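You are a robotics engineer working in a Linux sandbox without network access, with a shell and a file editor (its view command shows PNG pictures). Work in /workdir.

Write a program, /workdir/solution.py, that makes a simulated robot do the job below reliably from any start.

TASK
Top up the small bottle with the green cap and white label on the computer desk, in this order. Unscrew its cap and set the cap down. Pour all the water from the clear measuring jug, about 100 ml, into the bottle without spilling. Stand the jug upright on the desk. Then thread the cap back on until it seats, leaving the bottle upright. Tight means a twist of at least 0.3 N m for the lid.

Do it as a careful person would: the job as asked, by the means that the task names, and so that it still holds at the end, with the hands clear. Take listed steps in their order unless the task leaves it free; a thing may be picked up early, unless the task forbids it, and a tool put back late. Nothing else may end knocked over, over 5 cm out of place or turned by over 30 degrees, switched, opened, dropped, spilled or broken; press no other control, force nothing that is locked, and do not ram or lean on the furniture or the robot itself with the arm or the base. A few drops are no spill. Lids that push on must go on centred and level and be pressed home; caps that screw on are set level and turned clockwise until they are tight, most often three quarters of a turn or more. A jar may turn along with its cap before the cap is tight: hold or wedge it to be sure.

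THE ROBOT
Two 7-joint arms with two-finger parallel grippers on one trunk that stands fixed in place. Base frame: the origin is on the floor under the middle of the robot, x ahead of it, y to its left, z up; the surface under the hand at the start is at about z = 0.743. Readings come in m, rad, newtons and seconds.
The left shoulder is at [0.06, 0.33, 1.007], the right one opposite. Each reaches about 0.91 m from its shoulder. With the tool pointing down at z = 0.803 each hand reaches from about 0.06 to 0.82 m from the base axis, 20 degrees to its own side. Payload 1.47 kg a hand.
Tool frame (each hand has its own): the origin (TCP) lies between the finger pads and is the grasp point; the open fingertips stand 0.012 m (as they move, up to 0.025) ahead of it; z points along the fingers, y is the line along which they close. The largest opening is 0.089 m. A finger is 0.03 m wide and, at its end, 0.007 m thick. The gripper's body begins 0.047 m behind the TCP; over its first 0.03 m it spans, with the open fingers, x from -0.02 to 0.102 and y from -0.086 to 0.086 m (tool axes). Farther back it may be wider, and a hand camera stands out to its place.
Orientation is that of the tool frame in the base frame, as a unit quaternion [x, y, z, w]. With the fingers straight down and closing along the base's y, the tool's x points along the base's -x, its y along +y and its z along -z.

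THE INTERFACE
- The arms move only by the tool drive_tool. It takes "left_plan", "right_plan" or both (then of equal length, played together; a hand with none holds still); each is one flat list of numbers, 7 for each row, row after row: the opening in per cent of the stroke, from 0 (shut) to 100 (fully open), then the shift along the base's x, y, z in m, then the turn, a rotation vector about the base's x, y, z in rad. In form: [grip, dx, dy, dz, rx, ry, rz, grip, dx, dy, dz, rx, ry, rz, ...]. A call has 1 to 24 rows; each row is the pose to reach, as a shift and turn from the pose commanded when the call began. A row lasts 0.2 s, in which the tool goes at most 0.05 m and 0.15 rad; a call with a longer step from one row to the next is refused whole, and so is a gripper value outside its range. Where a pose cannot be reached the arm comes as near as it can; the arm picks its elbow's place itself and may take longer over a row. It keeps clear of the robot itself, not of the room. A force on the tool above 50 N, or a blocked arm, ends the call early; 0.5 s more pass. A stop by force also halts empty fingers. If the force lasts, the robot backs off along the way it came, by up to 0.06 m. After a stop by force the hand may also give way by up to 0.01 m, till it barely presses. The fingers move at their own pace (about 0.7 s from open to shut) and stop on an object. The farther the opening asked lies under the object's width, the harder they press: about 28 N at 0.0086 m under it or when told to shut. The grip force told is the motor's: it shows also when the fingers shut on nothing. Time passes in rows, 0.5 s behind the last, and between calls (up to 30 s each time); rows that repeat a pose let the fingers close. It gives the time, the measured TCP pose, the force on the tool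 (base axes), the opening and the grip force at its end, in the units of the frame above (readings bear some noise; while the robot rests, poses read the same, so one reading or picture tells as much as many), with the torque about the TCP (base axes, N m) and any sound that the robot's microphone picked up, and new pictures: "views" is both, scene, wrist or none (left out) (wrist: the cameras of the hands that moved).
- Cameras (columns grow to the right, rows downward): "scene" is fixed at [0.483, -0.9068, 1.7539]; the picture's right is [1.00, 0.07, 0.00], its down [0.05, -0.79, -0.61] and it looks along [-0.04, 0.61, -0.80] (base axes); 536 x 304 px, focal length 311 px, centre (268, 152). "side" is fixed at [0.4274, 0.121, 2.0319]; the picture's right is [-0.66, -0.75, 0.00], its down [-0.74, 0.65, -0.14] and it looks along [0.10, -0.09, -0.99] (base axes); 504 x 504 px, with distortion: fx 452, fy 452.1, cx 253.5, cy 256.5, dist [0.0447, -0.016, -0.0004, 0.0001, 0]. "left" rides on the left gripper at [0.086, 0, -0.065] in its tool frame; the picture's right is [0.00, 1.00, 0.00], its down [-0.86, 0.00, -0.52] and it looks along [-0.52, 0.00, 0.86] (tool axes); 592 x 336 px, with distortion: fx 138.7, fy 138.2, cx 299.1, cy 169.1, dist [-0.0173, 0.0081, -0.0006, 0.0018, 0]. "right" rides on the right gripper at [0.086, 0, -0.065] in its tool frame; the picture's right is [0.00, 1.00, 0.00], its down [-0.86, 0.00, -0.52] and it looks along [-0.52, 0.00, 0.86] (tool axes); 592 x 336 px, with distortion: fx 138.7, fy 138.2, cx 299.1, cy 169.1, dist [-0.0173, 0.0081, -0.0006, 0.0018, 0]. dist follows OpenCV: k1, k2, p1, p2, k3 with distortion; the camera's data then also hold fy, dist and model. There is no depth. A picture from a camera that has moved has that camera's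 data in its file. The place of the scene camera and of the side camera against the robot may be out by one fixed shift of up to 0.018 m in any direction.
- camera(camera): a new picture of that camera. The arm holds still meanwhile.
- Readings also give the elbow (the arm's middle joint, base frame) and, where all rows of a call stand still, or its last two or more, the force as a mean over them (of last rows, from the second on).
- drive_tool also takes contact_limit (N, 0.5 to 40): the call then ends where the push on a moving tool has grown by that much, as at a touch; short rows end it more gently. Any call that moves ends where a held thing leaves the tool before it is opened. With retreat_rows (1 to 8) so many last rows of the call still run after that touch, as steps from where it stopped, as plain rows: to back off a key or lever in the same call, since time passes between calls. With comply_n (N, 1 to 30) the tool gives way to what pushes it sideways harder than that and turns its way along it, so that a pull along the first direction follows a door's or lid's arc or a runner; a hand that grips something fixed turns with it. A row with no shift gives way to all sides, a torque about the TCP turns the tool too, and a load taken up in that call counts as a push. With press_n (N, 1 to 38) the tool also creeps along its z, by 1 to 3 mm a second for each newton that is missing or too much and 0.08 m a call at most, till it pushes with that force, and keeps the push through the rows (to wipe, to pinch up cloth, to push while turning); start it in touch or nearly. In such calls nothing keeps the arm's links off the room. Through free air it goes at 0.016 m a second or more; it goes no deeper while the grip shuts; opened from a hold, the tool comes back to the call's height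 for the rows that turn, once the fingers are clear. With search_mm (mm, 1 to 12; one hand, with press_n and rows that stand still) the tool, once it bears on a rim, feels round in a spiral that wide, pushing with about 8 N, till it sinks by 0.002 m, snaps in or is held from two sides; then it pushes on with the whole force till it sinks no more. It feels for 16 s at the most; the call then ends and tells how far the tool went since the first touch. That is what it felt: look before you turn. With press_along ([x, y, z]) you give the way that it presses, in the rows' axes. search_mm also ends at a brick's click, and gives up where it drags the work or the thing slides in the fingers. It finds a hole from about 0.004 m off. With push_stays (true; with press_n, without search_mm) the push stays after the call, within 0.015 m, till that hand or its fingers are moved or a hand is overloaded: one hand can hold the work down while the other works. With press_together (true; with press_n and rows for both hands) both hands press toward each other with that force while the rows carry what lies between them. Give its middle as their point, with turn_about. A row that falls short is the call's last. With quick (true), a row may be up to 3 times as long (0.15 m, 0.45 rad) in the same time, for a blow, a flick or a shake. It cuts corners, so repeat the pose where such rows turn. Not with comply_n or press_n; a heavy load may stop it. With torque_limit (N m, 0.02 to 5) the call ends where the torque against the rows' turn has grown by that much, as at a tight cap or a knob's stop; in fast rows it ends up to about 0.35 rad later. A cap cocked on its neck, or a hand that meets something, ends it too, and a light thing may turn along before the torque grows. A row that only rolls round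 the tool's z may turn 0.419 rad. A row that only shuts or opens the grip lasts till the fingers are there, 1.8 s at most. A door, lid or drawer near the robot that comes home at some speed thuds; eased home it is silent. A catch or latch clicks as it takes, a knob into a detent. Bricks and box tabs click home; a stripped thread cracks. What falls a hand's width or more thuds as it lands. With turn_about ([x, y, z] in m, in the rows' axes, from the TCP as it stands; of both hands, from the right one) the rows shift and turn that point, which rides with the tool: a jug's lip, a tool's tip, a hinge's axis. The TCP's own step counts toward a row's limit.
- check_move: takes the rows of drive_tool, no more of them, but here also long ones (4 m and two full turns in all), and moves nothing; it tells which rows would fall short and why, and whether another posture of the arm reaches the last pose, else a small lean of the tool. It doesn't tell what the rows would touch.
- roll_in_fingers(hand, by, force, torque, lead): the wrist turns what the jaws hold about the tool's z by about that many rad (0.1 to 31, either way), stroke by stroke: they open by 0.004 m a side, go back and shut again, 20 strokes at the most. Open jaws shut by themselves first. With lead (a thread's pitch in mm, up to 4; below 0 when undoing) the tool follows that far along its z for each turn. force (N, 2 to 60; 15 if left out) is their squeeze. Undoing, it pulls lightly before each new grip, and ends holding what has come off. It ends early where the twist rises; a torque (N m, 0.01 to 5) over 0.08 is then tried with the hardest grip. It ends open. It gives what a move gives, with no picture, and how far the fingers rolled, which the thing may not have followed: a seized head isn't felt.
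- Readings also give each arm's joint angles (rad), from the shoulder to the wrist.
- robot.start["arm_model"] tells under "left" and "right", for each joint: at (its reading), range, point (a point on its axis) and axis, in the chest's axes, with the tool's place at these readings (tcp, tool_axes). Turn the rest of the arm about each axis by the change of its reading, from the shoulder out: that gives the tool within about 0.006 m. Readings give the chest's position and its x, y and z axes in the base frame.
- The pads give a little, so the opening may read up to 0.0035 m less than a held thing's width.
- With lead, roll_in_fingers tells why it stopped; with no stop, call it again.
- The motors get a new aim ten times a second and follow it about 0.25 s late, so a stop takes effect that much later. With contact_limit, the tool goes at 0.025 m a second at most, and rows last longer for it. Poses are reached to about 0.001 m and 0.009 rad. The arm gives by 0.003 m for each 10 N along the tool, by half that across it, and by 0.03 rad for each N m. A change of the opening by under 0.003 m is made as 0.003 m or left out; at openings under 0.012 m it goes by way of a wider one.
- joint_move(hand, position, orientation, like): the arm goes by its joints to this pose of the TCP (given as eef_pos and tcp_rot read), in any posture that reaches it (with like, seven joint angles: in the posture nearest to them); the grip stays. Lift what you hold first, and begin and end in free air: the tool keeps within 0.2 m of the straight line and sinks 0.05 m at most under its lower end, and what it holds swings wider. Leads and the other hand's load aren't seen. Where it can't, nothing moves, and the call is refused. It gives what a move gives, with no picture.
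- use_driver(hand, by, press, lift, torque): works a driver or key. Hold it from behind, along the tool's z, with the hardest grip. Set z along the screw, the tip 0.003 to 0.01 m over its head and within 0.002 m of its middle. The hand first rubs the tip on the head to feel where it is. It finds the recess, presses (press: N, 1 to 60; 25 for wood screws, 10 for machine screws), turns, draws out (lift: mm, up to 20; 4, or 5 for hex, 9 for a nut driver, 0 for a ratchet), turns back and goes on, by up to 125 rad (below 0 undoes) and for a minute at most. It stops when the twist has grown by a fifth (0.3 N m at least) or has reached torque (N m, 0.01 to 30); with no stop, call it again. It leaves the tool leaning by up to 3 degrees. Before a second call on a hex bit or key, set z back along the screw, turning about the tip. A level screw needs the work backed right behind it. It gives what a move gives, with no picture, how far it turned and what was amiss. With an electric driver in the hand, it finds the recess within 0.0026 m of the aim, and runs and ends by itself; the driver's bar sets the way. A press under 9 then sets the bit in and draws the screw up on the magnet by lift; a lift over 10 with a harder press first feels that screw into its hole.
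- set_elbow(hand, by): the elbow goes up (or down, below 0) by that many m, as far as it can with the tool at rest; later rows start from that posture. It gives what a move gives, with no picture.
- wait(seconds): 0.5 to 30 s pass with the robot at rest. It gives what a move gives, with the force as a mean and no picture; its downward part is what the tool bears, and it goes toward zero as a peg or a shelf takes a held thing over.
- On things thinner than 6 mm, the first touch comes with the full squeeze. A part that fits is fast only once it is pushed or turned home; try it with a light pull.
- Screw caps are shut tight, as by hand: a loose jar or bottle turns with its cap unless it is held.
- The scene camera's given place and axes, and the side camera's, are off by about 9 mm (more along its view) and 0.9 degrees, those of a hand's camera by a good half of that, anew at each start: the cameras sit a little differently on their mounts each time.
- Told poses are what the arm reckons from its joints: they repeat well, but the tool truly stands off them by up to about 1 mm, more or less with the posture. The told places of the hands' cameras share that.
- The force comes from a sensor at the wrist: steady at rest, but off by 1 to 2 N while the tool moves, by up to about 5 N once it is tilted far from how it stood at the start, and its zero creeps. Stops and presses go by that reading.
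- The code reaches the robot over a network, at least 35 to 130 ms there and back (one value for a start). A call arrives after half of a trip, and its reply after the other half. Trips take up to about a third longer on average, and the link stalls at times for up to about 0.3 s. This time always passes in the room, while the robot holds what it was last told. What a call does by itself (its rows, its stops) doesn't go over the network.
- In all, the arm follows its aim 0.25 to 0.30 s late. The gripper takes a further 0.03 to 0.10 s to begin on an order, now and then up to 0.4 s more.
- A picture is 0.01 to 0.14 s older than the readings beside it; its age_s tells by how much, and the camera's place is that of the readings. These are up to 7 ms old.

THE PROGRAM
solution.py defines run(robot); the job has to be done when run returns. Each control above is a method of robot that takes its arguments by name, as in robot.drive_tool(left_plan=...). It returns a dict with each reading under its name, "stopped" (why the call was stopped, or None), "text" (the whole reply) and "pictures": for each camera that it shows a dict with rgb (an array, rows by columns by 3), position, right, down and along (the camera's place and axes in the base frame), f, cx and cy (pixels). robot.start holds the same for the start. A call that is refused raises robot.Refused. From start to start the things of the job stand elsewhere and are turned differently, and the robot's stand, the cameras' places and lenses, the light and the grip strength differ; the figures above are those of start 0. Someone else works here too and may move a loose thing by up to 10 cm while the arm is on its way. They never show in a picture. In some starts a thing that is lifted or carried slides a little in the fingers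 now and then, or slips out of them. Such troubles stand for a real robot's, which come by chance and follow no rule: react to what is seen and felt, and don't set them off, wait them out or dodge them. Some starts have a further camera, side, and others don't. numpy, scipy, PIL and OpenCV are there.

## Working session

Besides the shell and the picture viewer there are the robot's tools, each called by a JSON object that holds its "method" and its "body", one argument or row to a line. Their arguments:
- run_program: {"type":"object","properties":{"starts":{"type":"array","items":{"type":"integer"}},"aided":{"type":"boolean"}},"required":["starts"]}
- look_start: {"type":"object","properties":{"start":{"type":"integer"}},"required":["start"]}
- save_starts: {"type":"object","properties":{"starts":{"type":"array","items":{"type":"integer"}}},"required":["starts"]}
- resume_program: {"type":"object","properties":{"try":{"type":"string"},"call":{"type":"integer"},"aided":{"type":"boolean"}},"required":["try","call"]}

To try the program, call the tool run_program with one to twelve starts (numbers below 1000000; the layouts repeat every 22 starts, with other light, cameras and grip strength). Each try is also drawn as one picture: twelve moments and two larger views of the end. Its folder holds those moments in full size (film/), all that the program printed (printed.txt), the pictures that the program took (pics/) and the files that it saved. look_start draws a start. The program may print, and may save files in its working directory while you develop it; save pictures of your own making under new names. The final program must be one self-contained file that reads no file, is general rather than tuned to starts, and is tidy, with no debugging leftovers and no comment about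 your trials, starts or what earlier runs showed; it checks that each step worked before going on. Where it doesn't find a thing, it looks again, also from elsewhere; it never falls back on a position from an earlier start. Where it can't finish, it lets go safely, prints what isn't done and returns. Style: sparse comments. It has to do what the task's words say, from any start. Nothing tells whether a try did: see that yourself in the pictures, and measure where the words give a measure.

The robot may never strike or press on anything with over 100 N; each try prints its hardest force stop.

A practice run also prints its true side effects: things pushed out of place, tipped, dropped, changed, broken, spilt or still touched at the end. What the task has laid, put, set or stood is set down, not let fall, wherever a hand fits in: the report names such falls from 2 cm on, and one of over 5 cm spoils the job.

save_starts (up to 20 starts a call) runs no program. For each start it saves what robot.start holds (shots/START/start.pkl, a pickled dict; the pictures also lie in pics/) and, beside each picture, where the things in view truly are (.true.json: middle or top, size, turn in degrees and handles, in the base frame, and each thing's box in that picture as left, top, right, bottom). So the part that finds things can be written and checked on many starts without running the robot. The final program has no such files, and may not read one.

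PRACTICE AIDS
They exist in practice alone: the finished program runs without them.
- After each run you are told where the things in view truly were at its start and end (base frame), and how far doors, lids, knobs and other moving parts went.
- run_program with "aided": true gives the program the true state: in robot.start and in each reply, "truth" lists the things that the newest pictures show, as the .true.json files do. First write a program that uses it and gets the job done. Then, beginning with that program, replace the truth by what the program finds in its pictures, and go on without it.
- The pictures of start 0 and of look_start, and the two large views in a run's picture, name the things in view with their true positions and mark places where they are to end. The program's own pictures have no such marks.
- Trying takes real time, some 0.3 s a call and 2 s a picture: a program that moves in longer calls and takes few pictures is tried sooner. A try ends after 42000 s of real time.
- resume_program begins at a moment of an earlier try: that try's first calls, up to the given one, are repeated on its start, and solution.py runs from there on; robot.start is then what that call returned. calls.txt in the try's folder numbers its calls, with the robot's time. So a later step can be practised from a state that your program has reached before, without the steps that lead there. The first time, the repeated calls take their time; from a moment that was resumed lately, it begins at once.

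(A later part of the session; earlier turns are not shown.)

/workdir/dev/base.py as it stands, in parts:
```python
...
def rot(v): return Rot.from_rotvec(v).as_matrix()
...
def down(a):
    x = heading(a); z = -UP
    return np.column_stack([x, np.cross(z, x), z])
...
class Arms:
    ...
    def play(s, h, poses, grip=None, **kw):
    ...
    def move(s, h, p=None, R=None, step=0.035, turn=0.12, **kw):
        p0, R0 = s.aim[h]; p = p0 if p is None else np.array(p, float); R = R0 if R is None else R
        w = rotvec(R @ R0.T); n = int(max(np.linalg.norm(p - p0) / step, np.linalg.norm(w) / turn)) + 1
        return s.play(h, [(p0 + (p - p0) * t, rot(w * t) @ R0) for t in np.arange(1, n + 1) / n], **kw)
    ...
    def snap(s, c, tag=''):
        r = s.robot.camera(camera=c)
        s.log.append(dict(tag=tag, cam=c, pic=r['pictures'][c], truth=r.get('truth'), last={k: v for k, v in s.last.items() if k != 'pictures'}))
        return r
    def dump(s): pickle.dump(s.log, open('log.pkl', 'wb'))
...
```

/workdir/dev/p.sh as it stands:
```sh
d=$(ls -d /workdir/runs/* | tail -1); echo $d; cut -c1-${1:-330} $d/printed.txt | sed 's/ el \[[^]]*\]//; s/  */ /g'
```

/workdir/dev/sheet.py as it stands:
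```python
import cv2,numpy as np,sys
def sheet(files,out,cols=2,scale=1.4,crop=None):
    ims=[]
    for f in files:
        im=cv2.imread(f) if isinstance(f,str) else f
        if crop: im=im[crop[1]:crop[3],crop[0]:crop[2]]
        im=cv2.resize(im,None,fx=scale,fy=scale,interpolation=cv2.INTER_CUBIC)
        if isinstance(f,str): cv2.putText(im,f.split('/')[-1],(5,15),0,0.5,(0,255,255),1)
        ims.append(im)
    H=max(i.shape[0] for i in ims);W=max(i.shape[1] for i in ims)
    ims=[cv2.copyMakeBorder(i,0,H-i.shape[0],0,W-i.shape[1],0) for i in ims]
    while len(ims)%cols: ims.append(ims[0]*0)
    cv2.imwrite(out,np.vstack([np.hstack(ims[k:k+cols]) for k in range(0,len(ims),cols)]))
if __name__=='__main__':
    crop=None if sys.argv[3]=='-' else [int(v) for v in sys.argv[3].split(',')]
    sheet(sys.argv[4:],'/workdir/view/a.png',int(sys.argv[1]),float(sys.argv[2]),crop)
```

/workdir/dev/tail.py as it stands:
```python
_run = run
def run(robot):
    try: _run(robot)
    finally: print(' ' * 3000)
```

View /workdir/view/a.png

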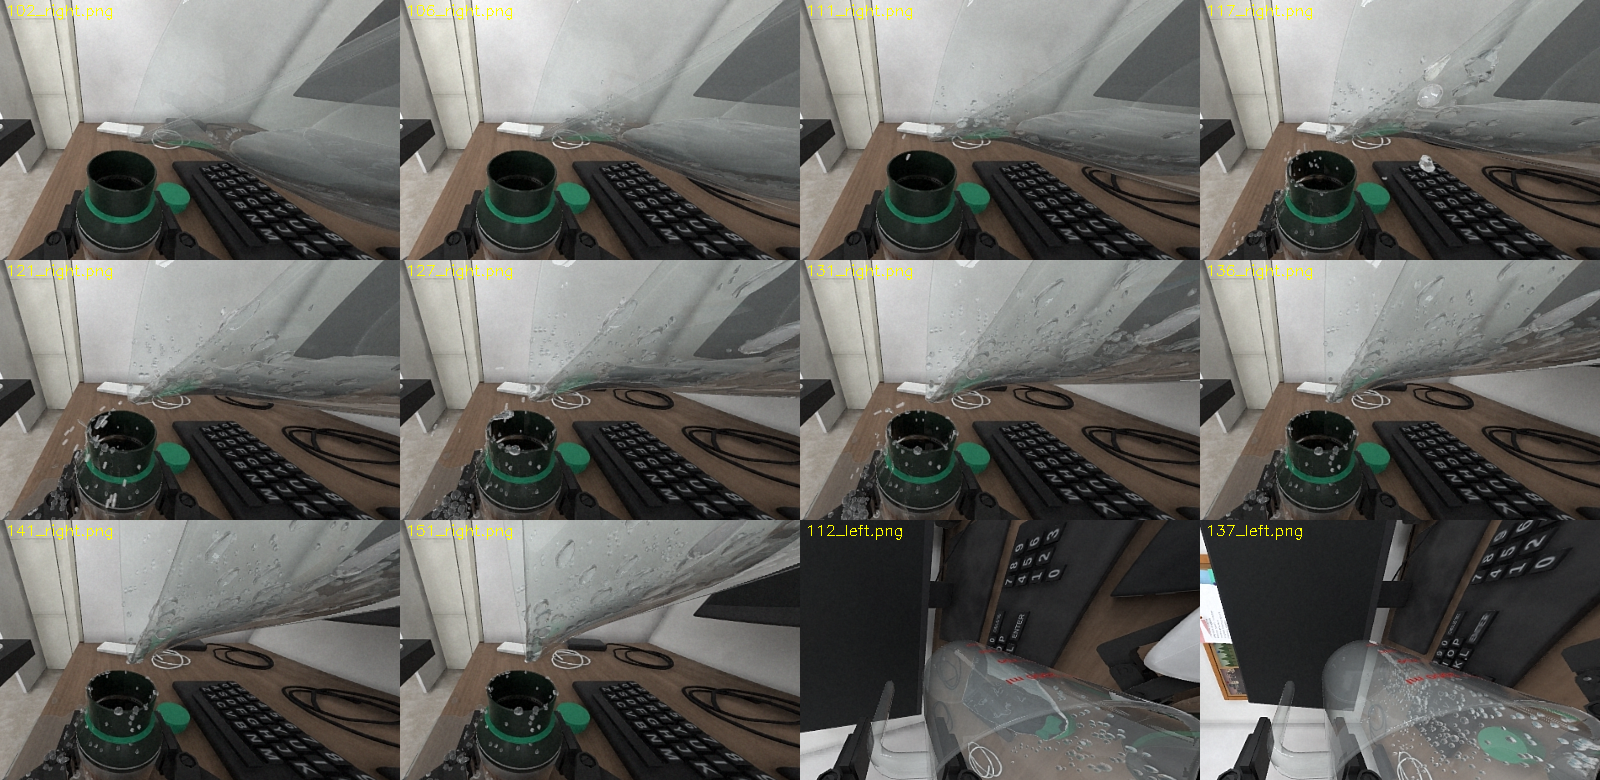

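```bash
cd /workdir
cd runs/010_start5/pics;  python3 /workdir/dev/sheet.py 3 2.1 212,40,462,240 $(ls *right.png | tail -21 | sed -n '4p;6p;8p;10p;12p;14p'); cat ../calls.txt | tail -30 | head -8
```

```text
96 161.3 s drive_tool
97 161.4 s camera
98 164.1 s drive_tool
99 164.2 s camera
100 164.3 s camera
101 166.9 s drive_tool
102 167.0 s camera
103 169.7 s drive_tool
```

View /workdir/view/a.png

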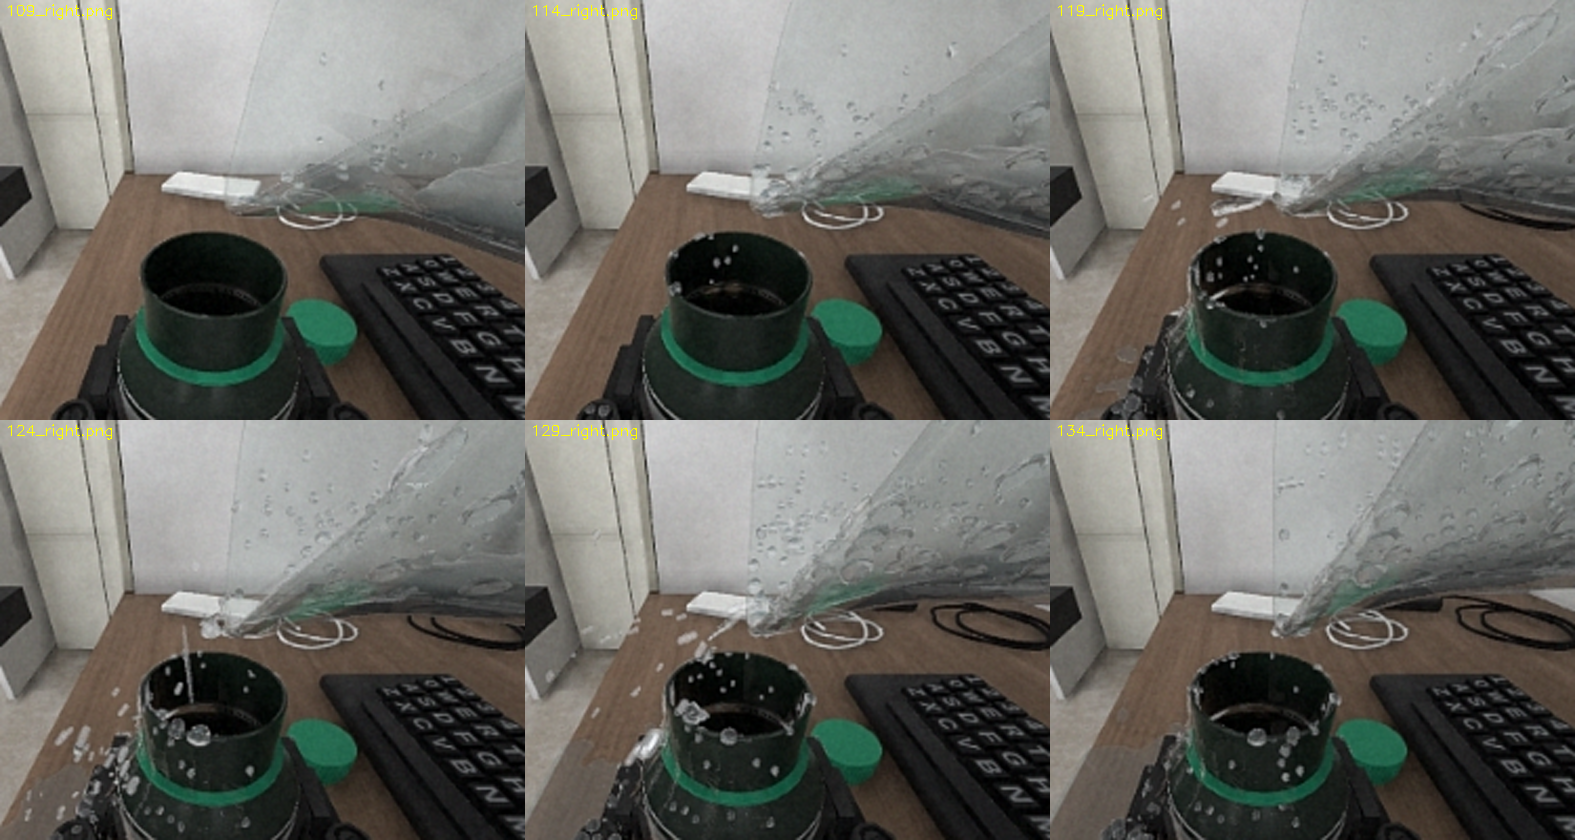

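```bash
cd /workdir; sed -n 72,80p runs/010_start5/calls.txt; cat > dev/e7.py <<'E'
def run(robot):
    A = Arms(robot); A.grip['left'] = 0
    try:
        neck = np.array([.4886, -.0388, .866]); tipv = np.array([-.148, 0, .017])
        def pose(t, tip):
            Q = rot(np.array([0, -np.radians(t), 0])); return tip - Q @ tipv, Q @ down(1.5 * np.pi)
        A.aim['left'] = pose(60, neck + [.005, 0, .018])
        tip = neck + [X, 0, Z]
        A.move('left', *pose(60, tip), step=.003); A.play('left', [A.aim['left']] * 5); A.snap('right')
        ts = np.arange(60, 104, RATE * .2)
        for k in range(0, len(ts), 24):
            A.play('left', [pose(t, tip) for t in ts[k:k + 24]]); A.snap('right', 'pour'); r = A.last
            print(ts[k:k + 24][-1], r['left_contact_force'], r['left_moment'], r['stopped'])
        robot.wait(seconds=3); A.snap('right'); A.snap('left')
    finally:
        A.dump()
E
(cat dev/base.py; echo "X,Z,RATE=.013,.003,1.25"; cat dev/e7.py dev/tail.py) > solution.py
```

```text
72 124.0 s drive_tool
73 124.1 s camera
74 125.8 s drive_tool
75 130.0 s drive_tool
76 131.4 s set_elbow
77 133.9 s drive_tool
78 136.6 s drive_tool
79 139.2 s drive_tool
80 139.3 s camera
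```

{"method": "resume_program", "body": {
  "try": "010_start5",
  "call": 78
}}

```text
start 5: the program ran to its end; ended at 185 s after 22 calls; force stops 0; side effects: water jug tipped; spilled 5 ml or g; vitamins is still touched; water jug is still touched; something was spilt; picture: runs/011_start5/film.png
truly, at the start (base frame, m): vitamin bottle middle [0.488, -0.039, 0.804], turned -39.0 degrees; measuring jug middle [0.488, 0.139, 0.815], turned 74.0 degrees; desk top top [0.67, -0.09, 0.743], turned 0.0 degrees; lid middle [0.488, -0.039, 0.859], turned -39.0 degrees; laptop lid middle [0.485, -0.295, 0.761], turned to -0.0 degrees (shut 0.0, open 112.0); laptop middle [0.488, -0.295, 0.749], turned -91.0 degrees
truly, at the end (base frame, m): vitamin bottle middle [0.489, -0.039, 0.805], turned -41.0 degrees; measuring jug middle [0.55, -0.039, 0.97], turned -178.0 degrees; desk top top [0.67, -0.09, 0.743], turned 0.0 degrees; lid middle [0.577, 0.04, 0.753], turned -176.0 degrees; computer space key middle [0.635, 0.024, 0.76], slid to -0.0 (shut 0.0, open 0.003); computer m key middle [0.66, -0.023, 0.76], slid to -0.0 (shut 0.0, open 0.003); computer n key middle [0.659, -0.003, 0.76], slid to -0.0 (shut 0.0, open 0.003); computer b key middle [0.659, 0.017, 0.76], slid to -0.0 (shut 0.0, open 0.003); computer v key middle [0.658, 0.037, 0.76], slid to -0.0 (shut 0.0, open 0.003); computer k key middle [0.681, -0.037, 0.76], slid to -0.0 (shut 0.0, open 0.003); computer keyboard middle [0.678, -0.05, 0.75], turned -89.0 degrees; computer j key middle [0.68, -0.017, 0.76], slid to -0.0 (shut 0.0, open 0.003); computer l key middle [0.681, -0.057, 0.76], slid to -0.0 (shut 0.0, open 0.003); computer c key middle [0.658, 0.057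, 0.76], slid to -0.0 (shut 0.0, open 0.003); computer h key middle [0.68, 0.003, 0.76], slid to -0.0 (shut 0.0, open 0.003); computer g key middle [0.68, 0.023, 0.76], slid to -0.0 (shut 0.0, open 0.003)
truly, parts that move: laptop lid turns from 0 (shut) to 112 (open) degrees: -0 at the start, -0 to -0 on the way, -0 at the end; computer space key slides from 0 (shut) to 3 (open) mm: -0 at the start, -0 to -0 on the way, -0 at the end; computer m key slides from 0 (shut) to 3 (open) mm: -0 at the start, -0 to -0 on the way, -0 at the end; computer n key slides from 0 (shut) to 3 (open) mm: -0 at the start, -0 to -0 on the way, -0 at the end; computer b key slides from 0 (shut) to 3 (open) mm: -0 at the start, -0 to -0 on the way, -0 at the end; computer v key slides from 0 (shut) to 3 (open) mm: -0 at the start, -0 to -0 on the way, -0 at the end; computer k key slides from 0 (shut) to 3 (open) mm: -0 at the start, -0 to -0 on the way, -0 at the end; computer j key slides from 0 (shut) to 3 (open) mm: -0 at the start, -0 to -0 on the way, -0 at the end
```

```bash
cd /workdir; bash dev/p.sh; cd runs/011_start5/pics;  python3 /workdir/dev/sheet.py 4 1.6 212,60,462,240 $(ls *right.png | tail -11 | sed -n '1p;3,8p;11p')
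```

```text
/workdir/runs/011_start5
65.75 [-0.7, 0.2, -3.1] [-0.04, -0.09, -0.05] None
71.75 [-1.1, 0.4, -3.6] [-0.05, -0.17, -0.09] None
77.75 [-1.4, 0.8, -3.4] [-0.04, -0.17, -0.14] None
83.75 [-1.6, 0.5, -2.8] [-0.04, -0.15, -0.11] None
89.75 [-1.8, 0.6, -2.3] [-0.03, -0.14, -0.1] None
95.75 [-2.2, 0.4, -2.8] [-0.02, -0.14, -0.1] None
101.75 [-2.4, 0.5, -2.8] [-0.01, -0.1, -0.12] None
103.75 [-2.3, 0.4, -2.8] [0.0, -0.09, -0.11] None
 
```

View /workdir/view/a.png

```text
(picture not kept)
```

```bash
cd /workdir
ls -l --time-style=full-iso runs dev | cut -c30-
```

```text
 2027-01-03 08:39:19.759816346 +0000 an3.py
 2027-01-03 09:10:14.872771611 +0000 an5.py
 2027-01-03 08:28:34.306488726 +0000 base.py
 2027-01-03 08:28:34.307792755 +0000 e1.py
 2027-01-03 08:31:48.559799855 +0000 e2.py
 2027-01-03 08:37:35.685350527 +0000 e3.py
 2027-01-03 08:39:44.737468595 +0000 e4.py
 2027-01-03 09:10:46.718939432 +0000 e5.py
 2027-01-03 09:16:36.303898090 +0000 e6.py
 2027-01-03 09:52:53.963977682 +0000 e7.py
 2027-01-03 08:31:27.569508729 +0000 kin.py
 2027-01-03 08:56:56.786358840 +0000 p.sh
 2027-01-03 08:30:29.374126307 +0000 sheet.py
 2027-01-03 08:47:02.661948143 +0000 tail.py
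 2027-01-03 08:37:23.203812086 +0000 vis.py



 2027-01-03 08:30:14.519796418 +0000 003_start0
 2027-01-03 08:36:28.211810076 +0000 004_start5
 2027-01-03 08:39:12.287816073 +0000 005_start5
 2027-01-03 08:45:52.927830716 +0000 006_start5
 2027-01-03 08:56:55.311854926 +0000 007_start5
 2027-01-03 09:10:12.983884080 +0000 008_start5
 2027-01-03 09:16:15.391897326 +0000 009_start5
 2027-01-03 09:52:07.515975984 +0000 010_start5
 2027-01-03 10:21:14.840039847 +0000 011_start5
```

```bash
cd /workdir; cat > dev/e7.py <<'E'
def run(robot):
    A = Arms(robot); A.grip['left'] = 0
    try:
        neck = np.array([.4886, -.0388, .866]); tipv = np.array([-.148, 0, .017])
        def pose(t, tip):
            Q = rot(np.array([0, -np.radians(t), 0])); return tip - Q @ tipv, Q @ down(1.5 * np.pi)
        A.aim['left'] = pose(60, neck + [.005, 0, .018])
        tip = neck + [X, 0, Z]
        A.move('left', *pose(60, tip), step=.003); A.snap('right')
        for ts in CALLS:
            A.play('left', [pose(t, tip) for t in ts]); A.snap('right', 'pour'); r = A.last
            print(ts[-1], r['time_s'], r['left_contact_force'], r['left_moment'], r['stopped'])
        A.snap('left')
    finally:
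        A.dump()
E
(cat dev/base.py; echo "X,Z=.012,.002; CALLS=[np.linspace(61,80,24),np.linspace(81,104,20)]"; cat dev/e7.py dev/tail.py) > solution.py
```

```text
(no output)
```

{"method": "resume_program", "body": {
  "try": "010_start5",
  "call": 78
}}

```text
start 5: the program ran to its end; ended at 149 s after 7 calls; force stops 0; side effects: water jug tipped; vitamins is still touched; water jug is still touched; picture: runs/012_start5/film.png
truly, at the start (base frame, m): vitamin bottle middle [0.488, -0.039, 0.804], turned -39.0 degrees; measuring jug middle [0.488, 0.139, 0.815], turned 74.0 degrees; desk top top [0.67, -0.09, 0.743], turned 0.0 degrees; lid middle [0.488, -0.039, 0.859], turned -39.0 degrees; laptop lid middle [0.485, -0.295, 0.761], turned to -0.0 degrees (shut 0.0, open 112.0); laptop middle [0.488, -0.295, 0.749], turned -91.0 degrees
truly, at the end (base frame, m): vitamin bottle middle [0.489, -0.039, 0.805], turned -41.0 degrees; measuring jug middle [0.548, -0.038, 0.969], turned -177.0 degrees; desk top top [0.67, -0.09, 0.743], turned 0.0 degrees; lid middle [0.577, 0.04, 0.753], turned -176.0 degrees; computer space key middle [0.635, 0.024, 0.76], slid to -0.0 (shut 0.0, open 0.003); computer m key middle [0.66, -0.023, 0.76], slid to -0.0 (shut 0.0, open 0.003); computer n key middle [0.659, -0.003, 0.76], slid to -0.0 (shut 0.0, open 0.003); computer b key middle [0.659, 0.017, 0.76], slid to -0.0 (shut 0.0, open 0.003); computer v key middle [0.658, 0.037, 0.76], slid to -0.0 (shut 0.0, open 0.003); computer k key middle [0.681, -0.037, 0.76], slid to -0.0 (shut 0.0, open 0.003); computer keyboard middle [0.678, -0.05, 0.75], turned -89.0 degrees; computer j key middle [0.68, -0.017, 0.76], slid to -0.0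 (shut 0.0, open 0.003); computer l key middle [0.681, -0.057, 0.76], slid to -0.0 (shut 0.0, open 0.003); computer c key middle [0.658, 0.057, 0.76], slid to -0.0 (shut 0.0, open 0.003); computer h key middle [0.68, 0.003, 0.76], slid to -0.0 (shut 0.0, open 0.003); computer g key middle [0.68, 0.023, 0.76], slid to -0.0 (shut 0.0, open 0.003)
truly, parts that move: laptop lid turns from 0 (shut) to 112 (open) degrees: -0 at the start, -0 to -0 on the way, -0 at the end; computer space key slides from 0 (shut) to 3 (open) mm: -0 at the start, -0 to -0 on the way, -0 at the end; computer m key slides from 0 (shut) to 3 (open) mm: -0 at the start, -0 to -0 on the way, -0 at the end; computer n key slides from 0 (shut) to 3 (open) mm: -0 at the start, -0 to -0 on the way, -0 at the end; computer b key slides from 0 (shut) to 3 (open) mm: -0 at the start, -0 to -0 on the way, -0 at the end; computer v key slides from 0 (shut) to 3 (open) mm: -0 at the start, -0 to -0 on the way, -0 at the end; computer k key slides from 0 (shut) to 3 (open) mm: -0 at the start, -0 to -0 on the way, -0 at the end; computer j key slides from 0 (shut) to 3 (open) mm: -0 at the start, -0 to -0 on the way, -0 at the end
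```

```bash
cd /workdir; bash dev/p.sh; cd $(ls -d runs/* | tail -1)/pics;  python3 /workdir/dev/sheet.py 2 2.4 182,60,462,260 $(ls *right.png | tail -2)
```

```text
/workdir/runs/012_start5
80.0 143.9 [-1.4, 0.3, -2.7] [-0.05, -0.09, -0.1] None
104.0 148.7 [-2.6, 0.5, -2.8] [-0.01, -0.07, -0.12] None
 
```

View /workdir/view/a.png

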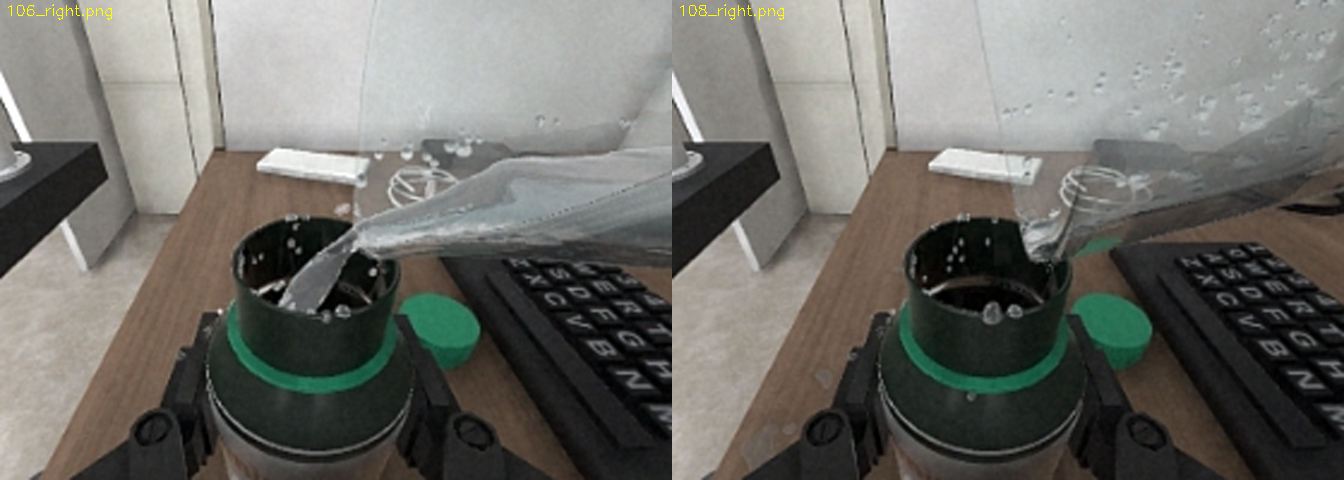

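```bash
cd /workdir
sed -i 's/neck + \[X, 0, Z\]/neck + [X, Y, Z]/' dev/e7.py
(cat dev/base.py; echo "X,Y,Z=.012,.0025,.005; CALLS=[np.linspace(61,92,24),np.linspace(94,118,10)]"; cat dev/e7.py dev/tail.py) > solution.py
```

```text
(no output)
```

{"method": "resume_program", "body": {
  "try": "010_start5",
  "call": 78
}}

```text
start 5: the program ran to its end; ended at 147 s after 7 calls; force stops 0; side effects: water jug tipped; vitamins is still touched; water jug is still touched; picture: runs/013_start5/film.png
truly, at the start (base frame, m): vitamin bottle middle [0.488, -0.039, 0.804], turned -39.0 degrees; measuring jug middle [0.488, 0.139, 0.815], turned 74.0 degrees; desk top top [0.67, -0.09, 0.743], turned 0.0 degrees; lid middle [0.488, -0.039, 0.859], turned -39.0 degrees; laptop lid middle [0.485, -0.295, 0.761], turned to -0.0 degrees (shut 0.0, open 112.0); laptop middle [0.488, -0.295, 0.749], turned -91.0 degrees
truly, at the end (base frame, m): vitamin bottle middle [0.489, -0.039, 0.805], turned -41.0 degrees; measuring jug middle [0.523, -0.036, 0.981], turned -178.0 degrees; desk top top [0.67, -0.09, 0.743], turned 0.0 degrees; lid middle [0.577, 0.04, 0.753], turned -176.0 degrees; computer space key middle [0.635, 0.024, 0.76], slid to -0.0 (shut 0.0, open 0.003); computer m key middle [0.66, -0.023, 0.76], slid to -0.0 (shut 0.0, open 0.003); computer n key middle [0.659, -0.003, 0.76], slid to -0.0 (shut 0.0, open 0.003); computer b key middle [0.659, 0.017, 0.76], slid to -0.0 (shut 0.0, open 0.003); computer v key middle [0.658, 0.037, 0.76], slid to -0.0 (shut 0.0, open 0.003); computer k key middle [0.681, -0.037, 0.76], slid to -0.0 (shut 0.0, open 0.003); computer keyboard middle [0.678, -0.05, 0.75], turned -89.0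 degrees; computer j key middle [0.68, -0.017, 0.76], slid to -0.0 (shut 0.0, open 0.003); computer l key middle [0.681, -0.057, 0.76], slid to -0.0 (shut 0.0, open 0.003); computer c key middle [0.658, 0.057, 0.76], slid to -0.0 (shut 0.0, open 0.003); computer h key middle [0.68, 0.003, 0.76], slid to -0.0 (shut 0.0, open 0.003); computer g key middle [0.68, 0.023, 0.76], slid to -0.0 (shut 0.0, open 0.003)
truly, parts that move: laptop lid turns from 0 (shut) to 112 (open) degrees: -0 at the start, -0 to -0 on the way, -0 at the end; computer space key slides from 0 (shut) to 3 (open) mm: -0 at the start, -0 to -0 on the way, -0 at the end; computer m key slides from 0 (shut) to 3 (open) mm: -0 at the start, -0 to -0 on the way, -0 at the end; computer n key slides from 0 (shut) to 3 (open) mm: -0 at the start, -0 to -0 on the way, -0 at the end; computer b key slides from 0 (shut) to 3 (open) mm: -0 at the start, -0 to -0 on the way, -0 at the end; computer v key slides from 0 (shut) to 3 (open) mm: -0 at the start, -0 to -0 on the way, -0 at the end; computer k key slides from 0 (shut) to 3 (open) mm: -0 at the start, -0 to -0 on the way, -0 at the end; computer j key slides from 0 (shut) to 3 (open) mm: -0 at the start, -0 to -0 on the way, -0 at the end
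```

```bash
cd /workdir; bash dev/p.sh; cd $(ls -d runs/* | tail -1)/pics;  python3 /workdir/dev/sheet.py 2 1.6 182,60,592,300 $(ls *right.png | tail -1) $(ls *left.png | tail -1)
```

```text
/workdir/runs/013_start5
92.0 143.8 [-1.8, 0.4, -2.7] [-0.03, -0.15, -0.11] None
118.0 146.5 [-2.7, 0.3, -2.9] [0.01, 0.02, -0.1] None
 
```

View /workdir/view/a.png

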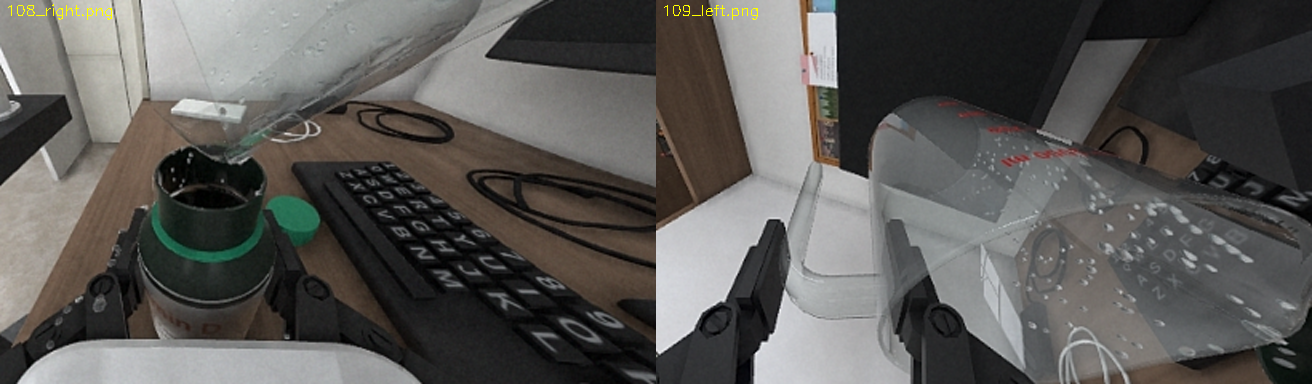

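```bash
cd /workdir && ls . dev runs && cat dev/base.py
```

```text
.:
dev
pics
runs
shots
solution.py
start0
tools_crop.py
tools_list.py
view

dev:
an3.py
an5.py
base.py
e1.py
e2.py
e3.py
e4.py
e5.py
e6.py
e7.py
kin.py
p.sh
sheet.py
tail.py
vis.py

runs:
003_start0
004_start5
005_start5
006_start5
007_start5
008_start5
009_start5
010_start5
011_start5
012_start5
013_start5
import numpy as np, cv2, pickle, time
from scipy.spatial.transform import Rotation as Rot
np.set_printoptions(precision=4, suppress=True, linewidth=200)
UP = np.array([0., 0., 1.])
STROKE = 0.089
def heading(a): return np.array([np.cos(a), np.sin(a), 0.])
def rot(v): return Rot.from_rotvec(v).as_matrix()
def rotvec(R): return Rot.from_matrix(R).as_rotvec()
def down(a):
    x = heading(a); z = -UP
    return np.column_stack([x, np.cross(z, x), z])
def level(a, dip=0.):
    z = heading(a) * np.cos(dip) - UP * np.sin(dip); x = UP * np.cos(dip) + heading(a) * np.sin(dip)
    return np.column_stack([x, np.cross(z, x), z])
class Arms:
    def __init__(s, robot):
        s.robot = robot; s.last = robot.start; s.aim = {}; s.grip = {}; s.log = []
        for h in ('left', 'right'):
            s.aim[h] = s.pose(h); s.grip[h] = 100. if s.last[h + '_grasp_force'] < 5 else 0.
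    def pose(s, h): return np.array(s.last[h + '_eef_pos']), Rot.from_quat(s.last[h + '_tcp_rot']).as_matrix()
    def show(s, tag, h):
        r = s.last; p, R = s.pose(h)
        print(tag, h, 't', r['time_s'], 'p', p, 'err', (p - s.aim[h][0]) * 1000, np.degrees(rotvec(R @ s.aim[h][1].T)), 'F', r[h + '_contact_force'], 'M', r[h + '_moment'], 'w', r[h + '_width'], r[h + '_grasp_force'], 'q', r[h + '_joint angles'], 'el', r[h + '_elbow'], 'STOP' if r['stopped'] else '', r['stopped'] or '')
    def play(s, h, poses, grip=None, **kw):
        if grip is not None: s.grip[h] = grip
        for k in range(0, len(poses), 24):
            part = poses[k:k + 24]; p0, R0 = s.aim[h]
            plan = [float(v) for p, R in part for v in (s.grip[h], *(p - p0), *rotvec(R @ R0.T))]
            s.last = s.robot.drive_tool(**{h + '_plan': plan}, **kw)
            if s.last['stopped']:
                s.aim[h] = s.pose(h); return False
            s.aim[h] = part[-1]
        return True
    def move(s, h, p=None, R=None, step=0.035, turn=0.12, **kw):
        p0, R0 = s.aim[h]; p = p0 if p is None else np.array(p, float); R = R0 if R is None else R
        w = rotvec(R @ R0.T); n = int(max(np.linalg.norm(p - p0) / step, np.linalg.norm(w) / turn)) + 1
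        return s.play(h, [(p0 + (p - p0) * t, rot(w * t) @ R0) for t in np.arange(1, n + 1) / n], **kw)
    def jaws(s, h, grip): return s.play(h, [s.aim[h]] * 2, grip)
    def snap(s, c, tag=''):
        r = s.robot.camera(camera=c)
        s.log.append(dict(tag=tag, cam=c, pic=r['pictures'][c], truth=r.get('truth'), last={k: v for k, v in s.last.items() if k != 'pictures'}))
        return r
    def dump(s): pickle.dump(s.log, open('log.pkl', 'wb'))
def truth(r): return {t['name']: t for t in r['truth']}
```

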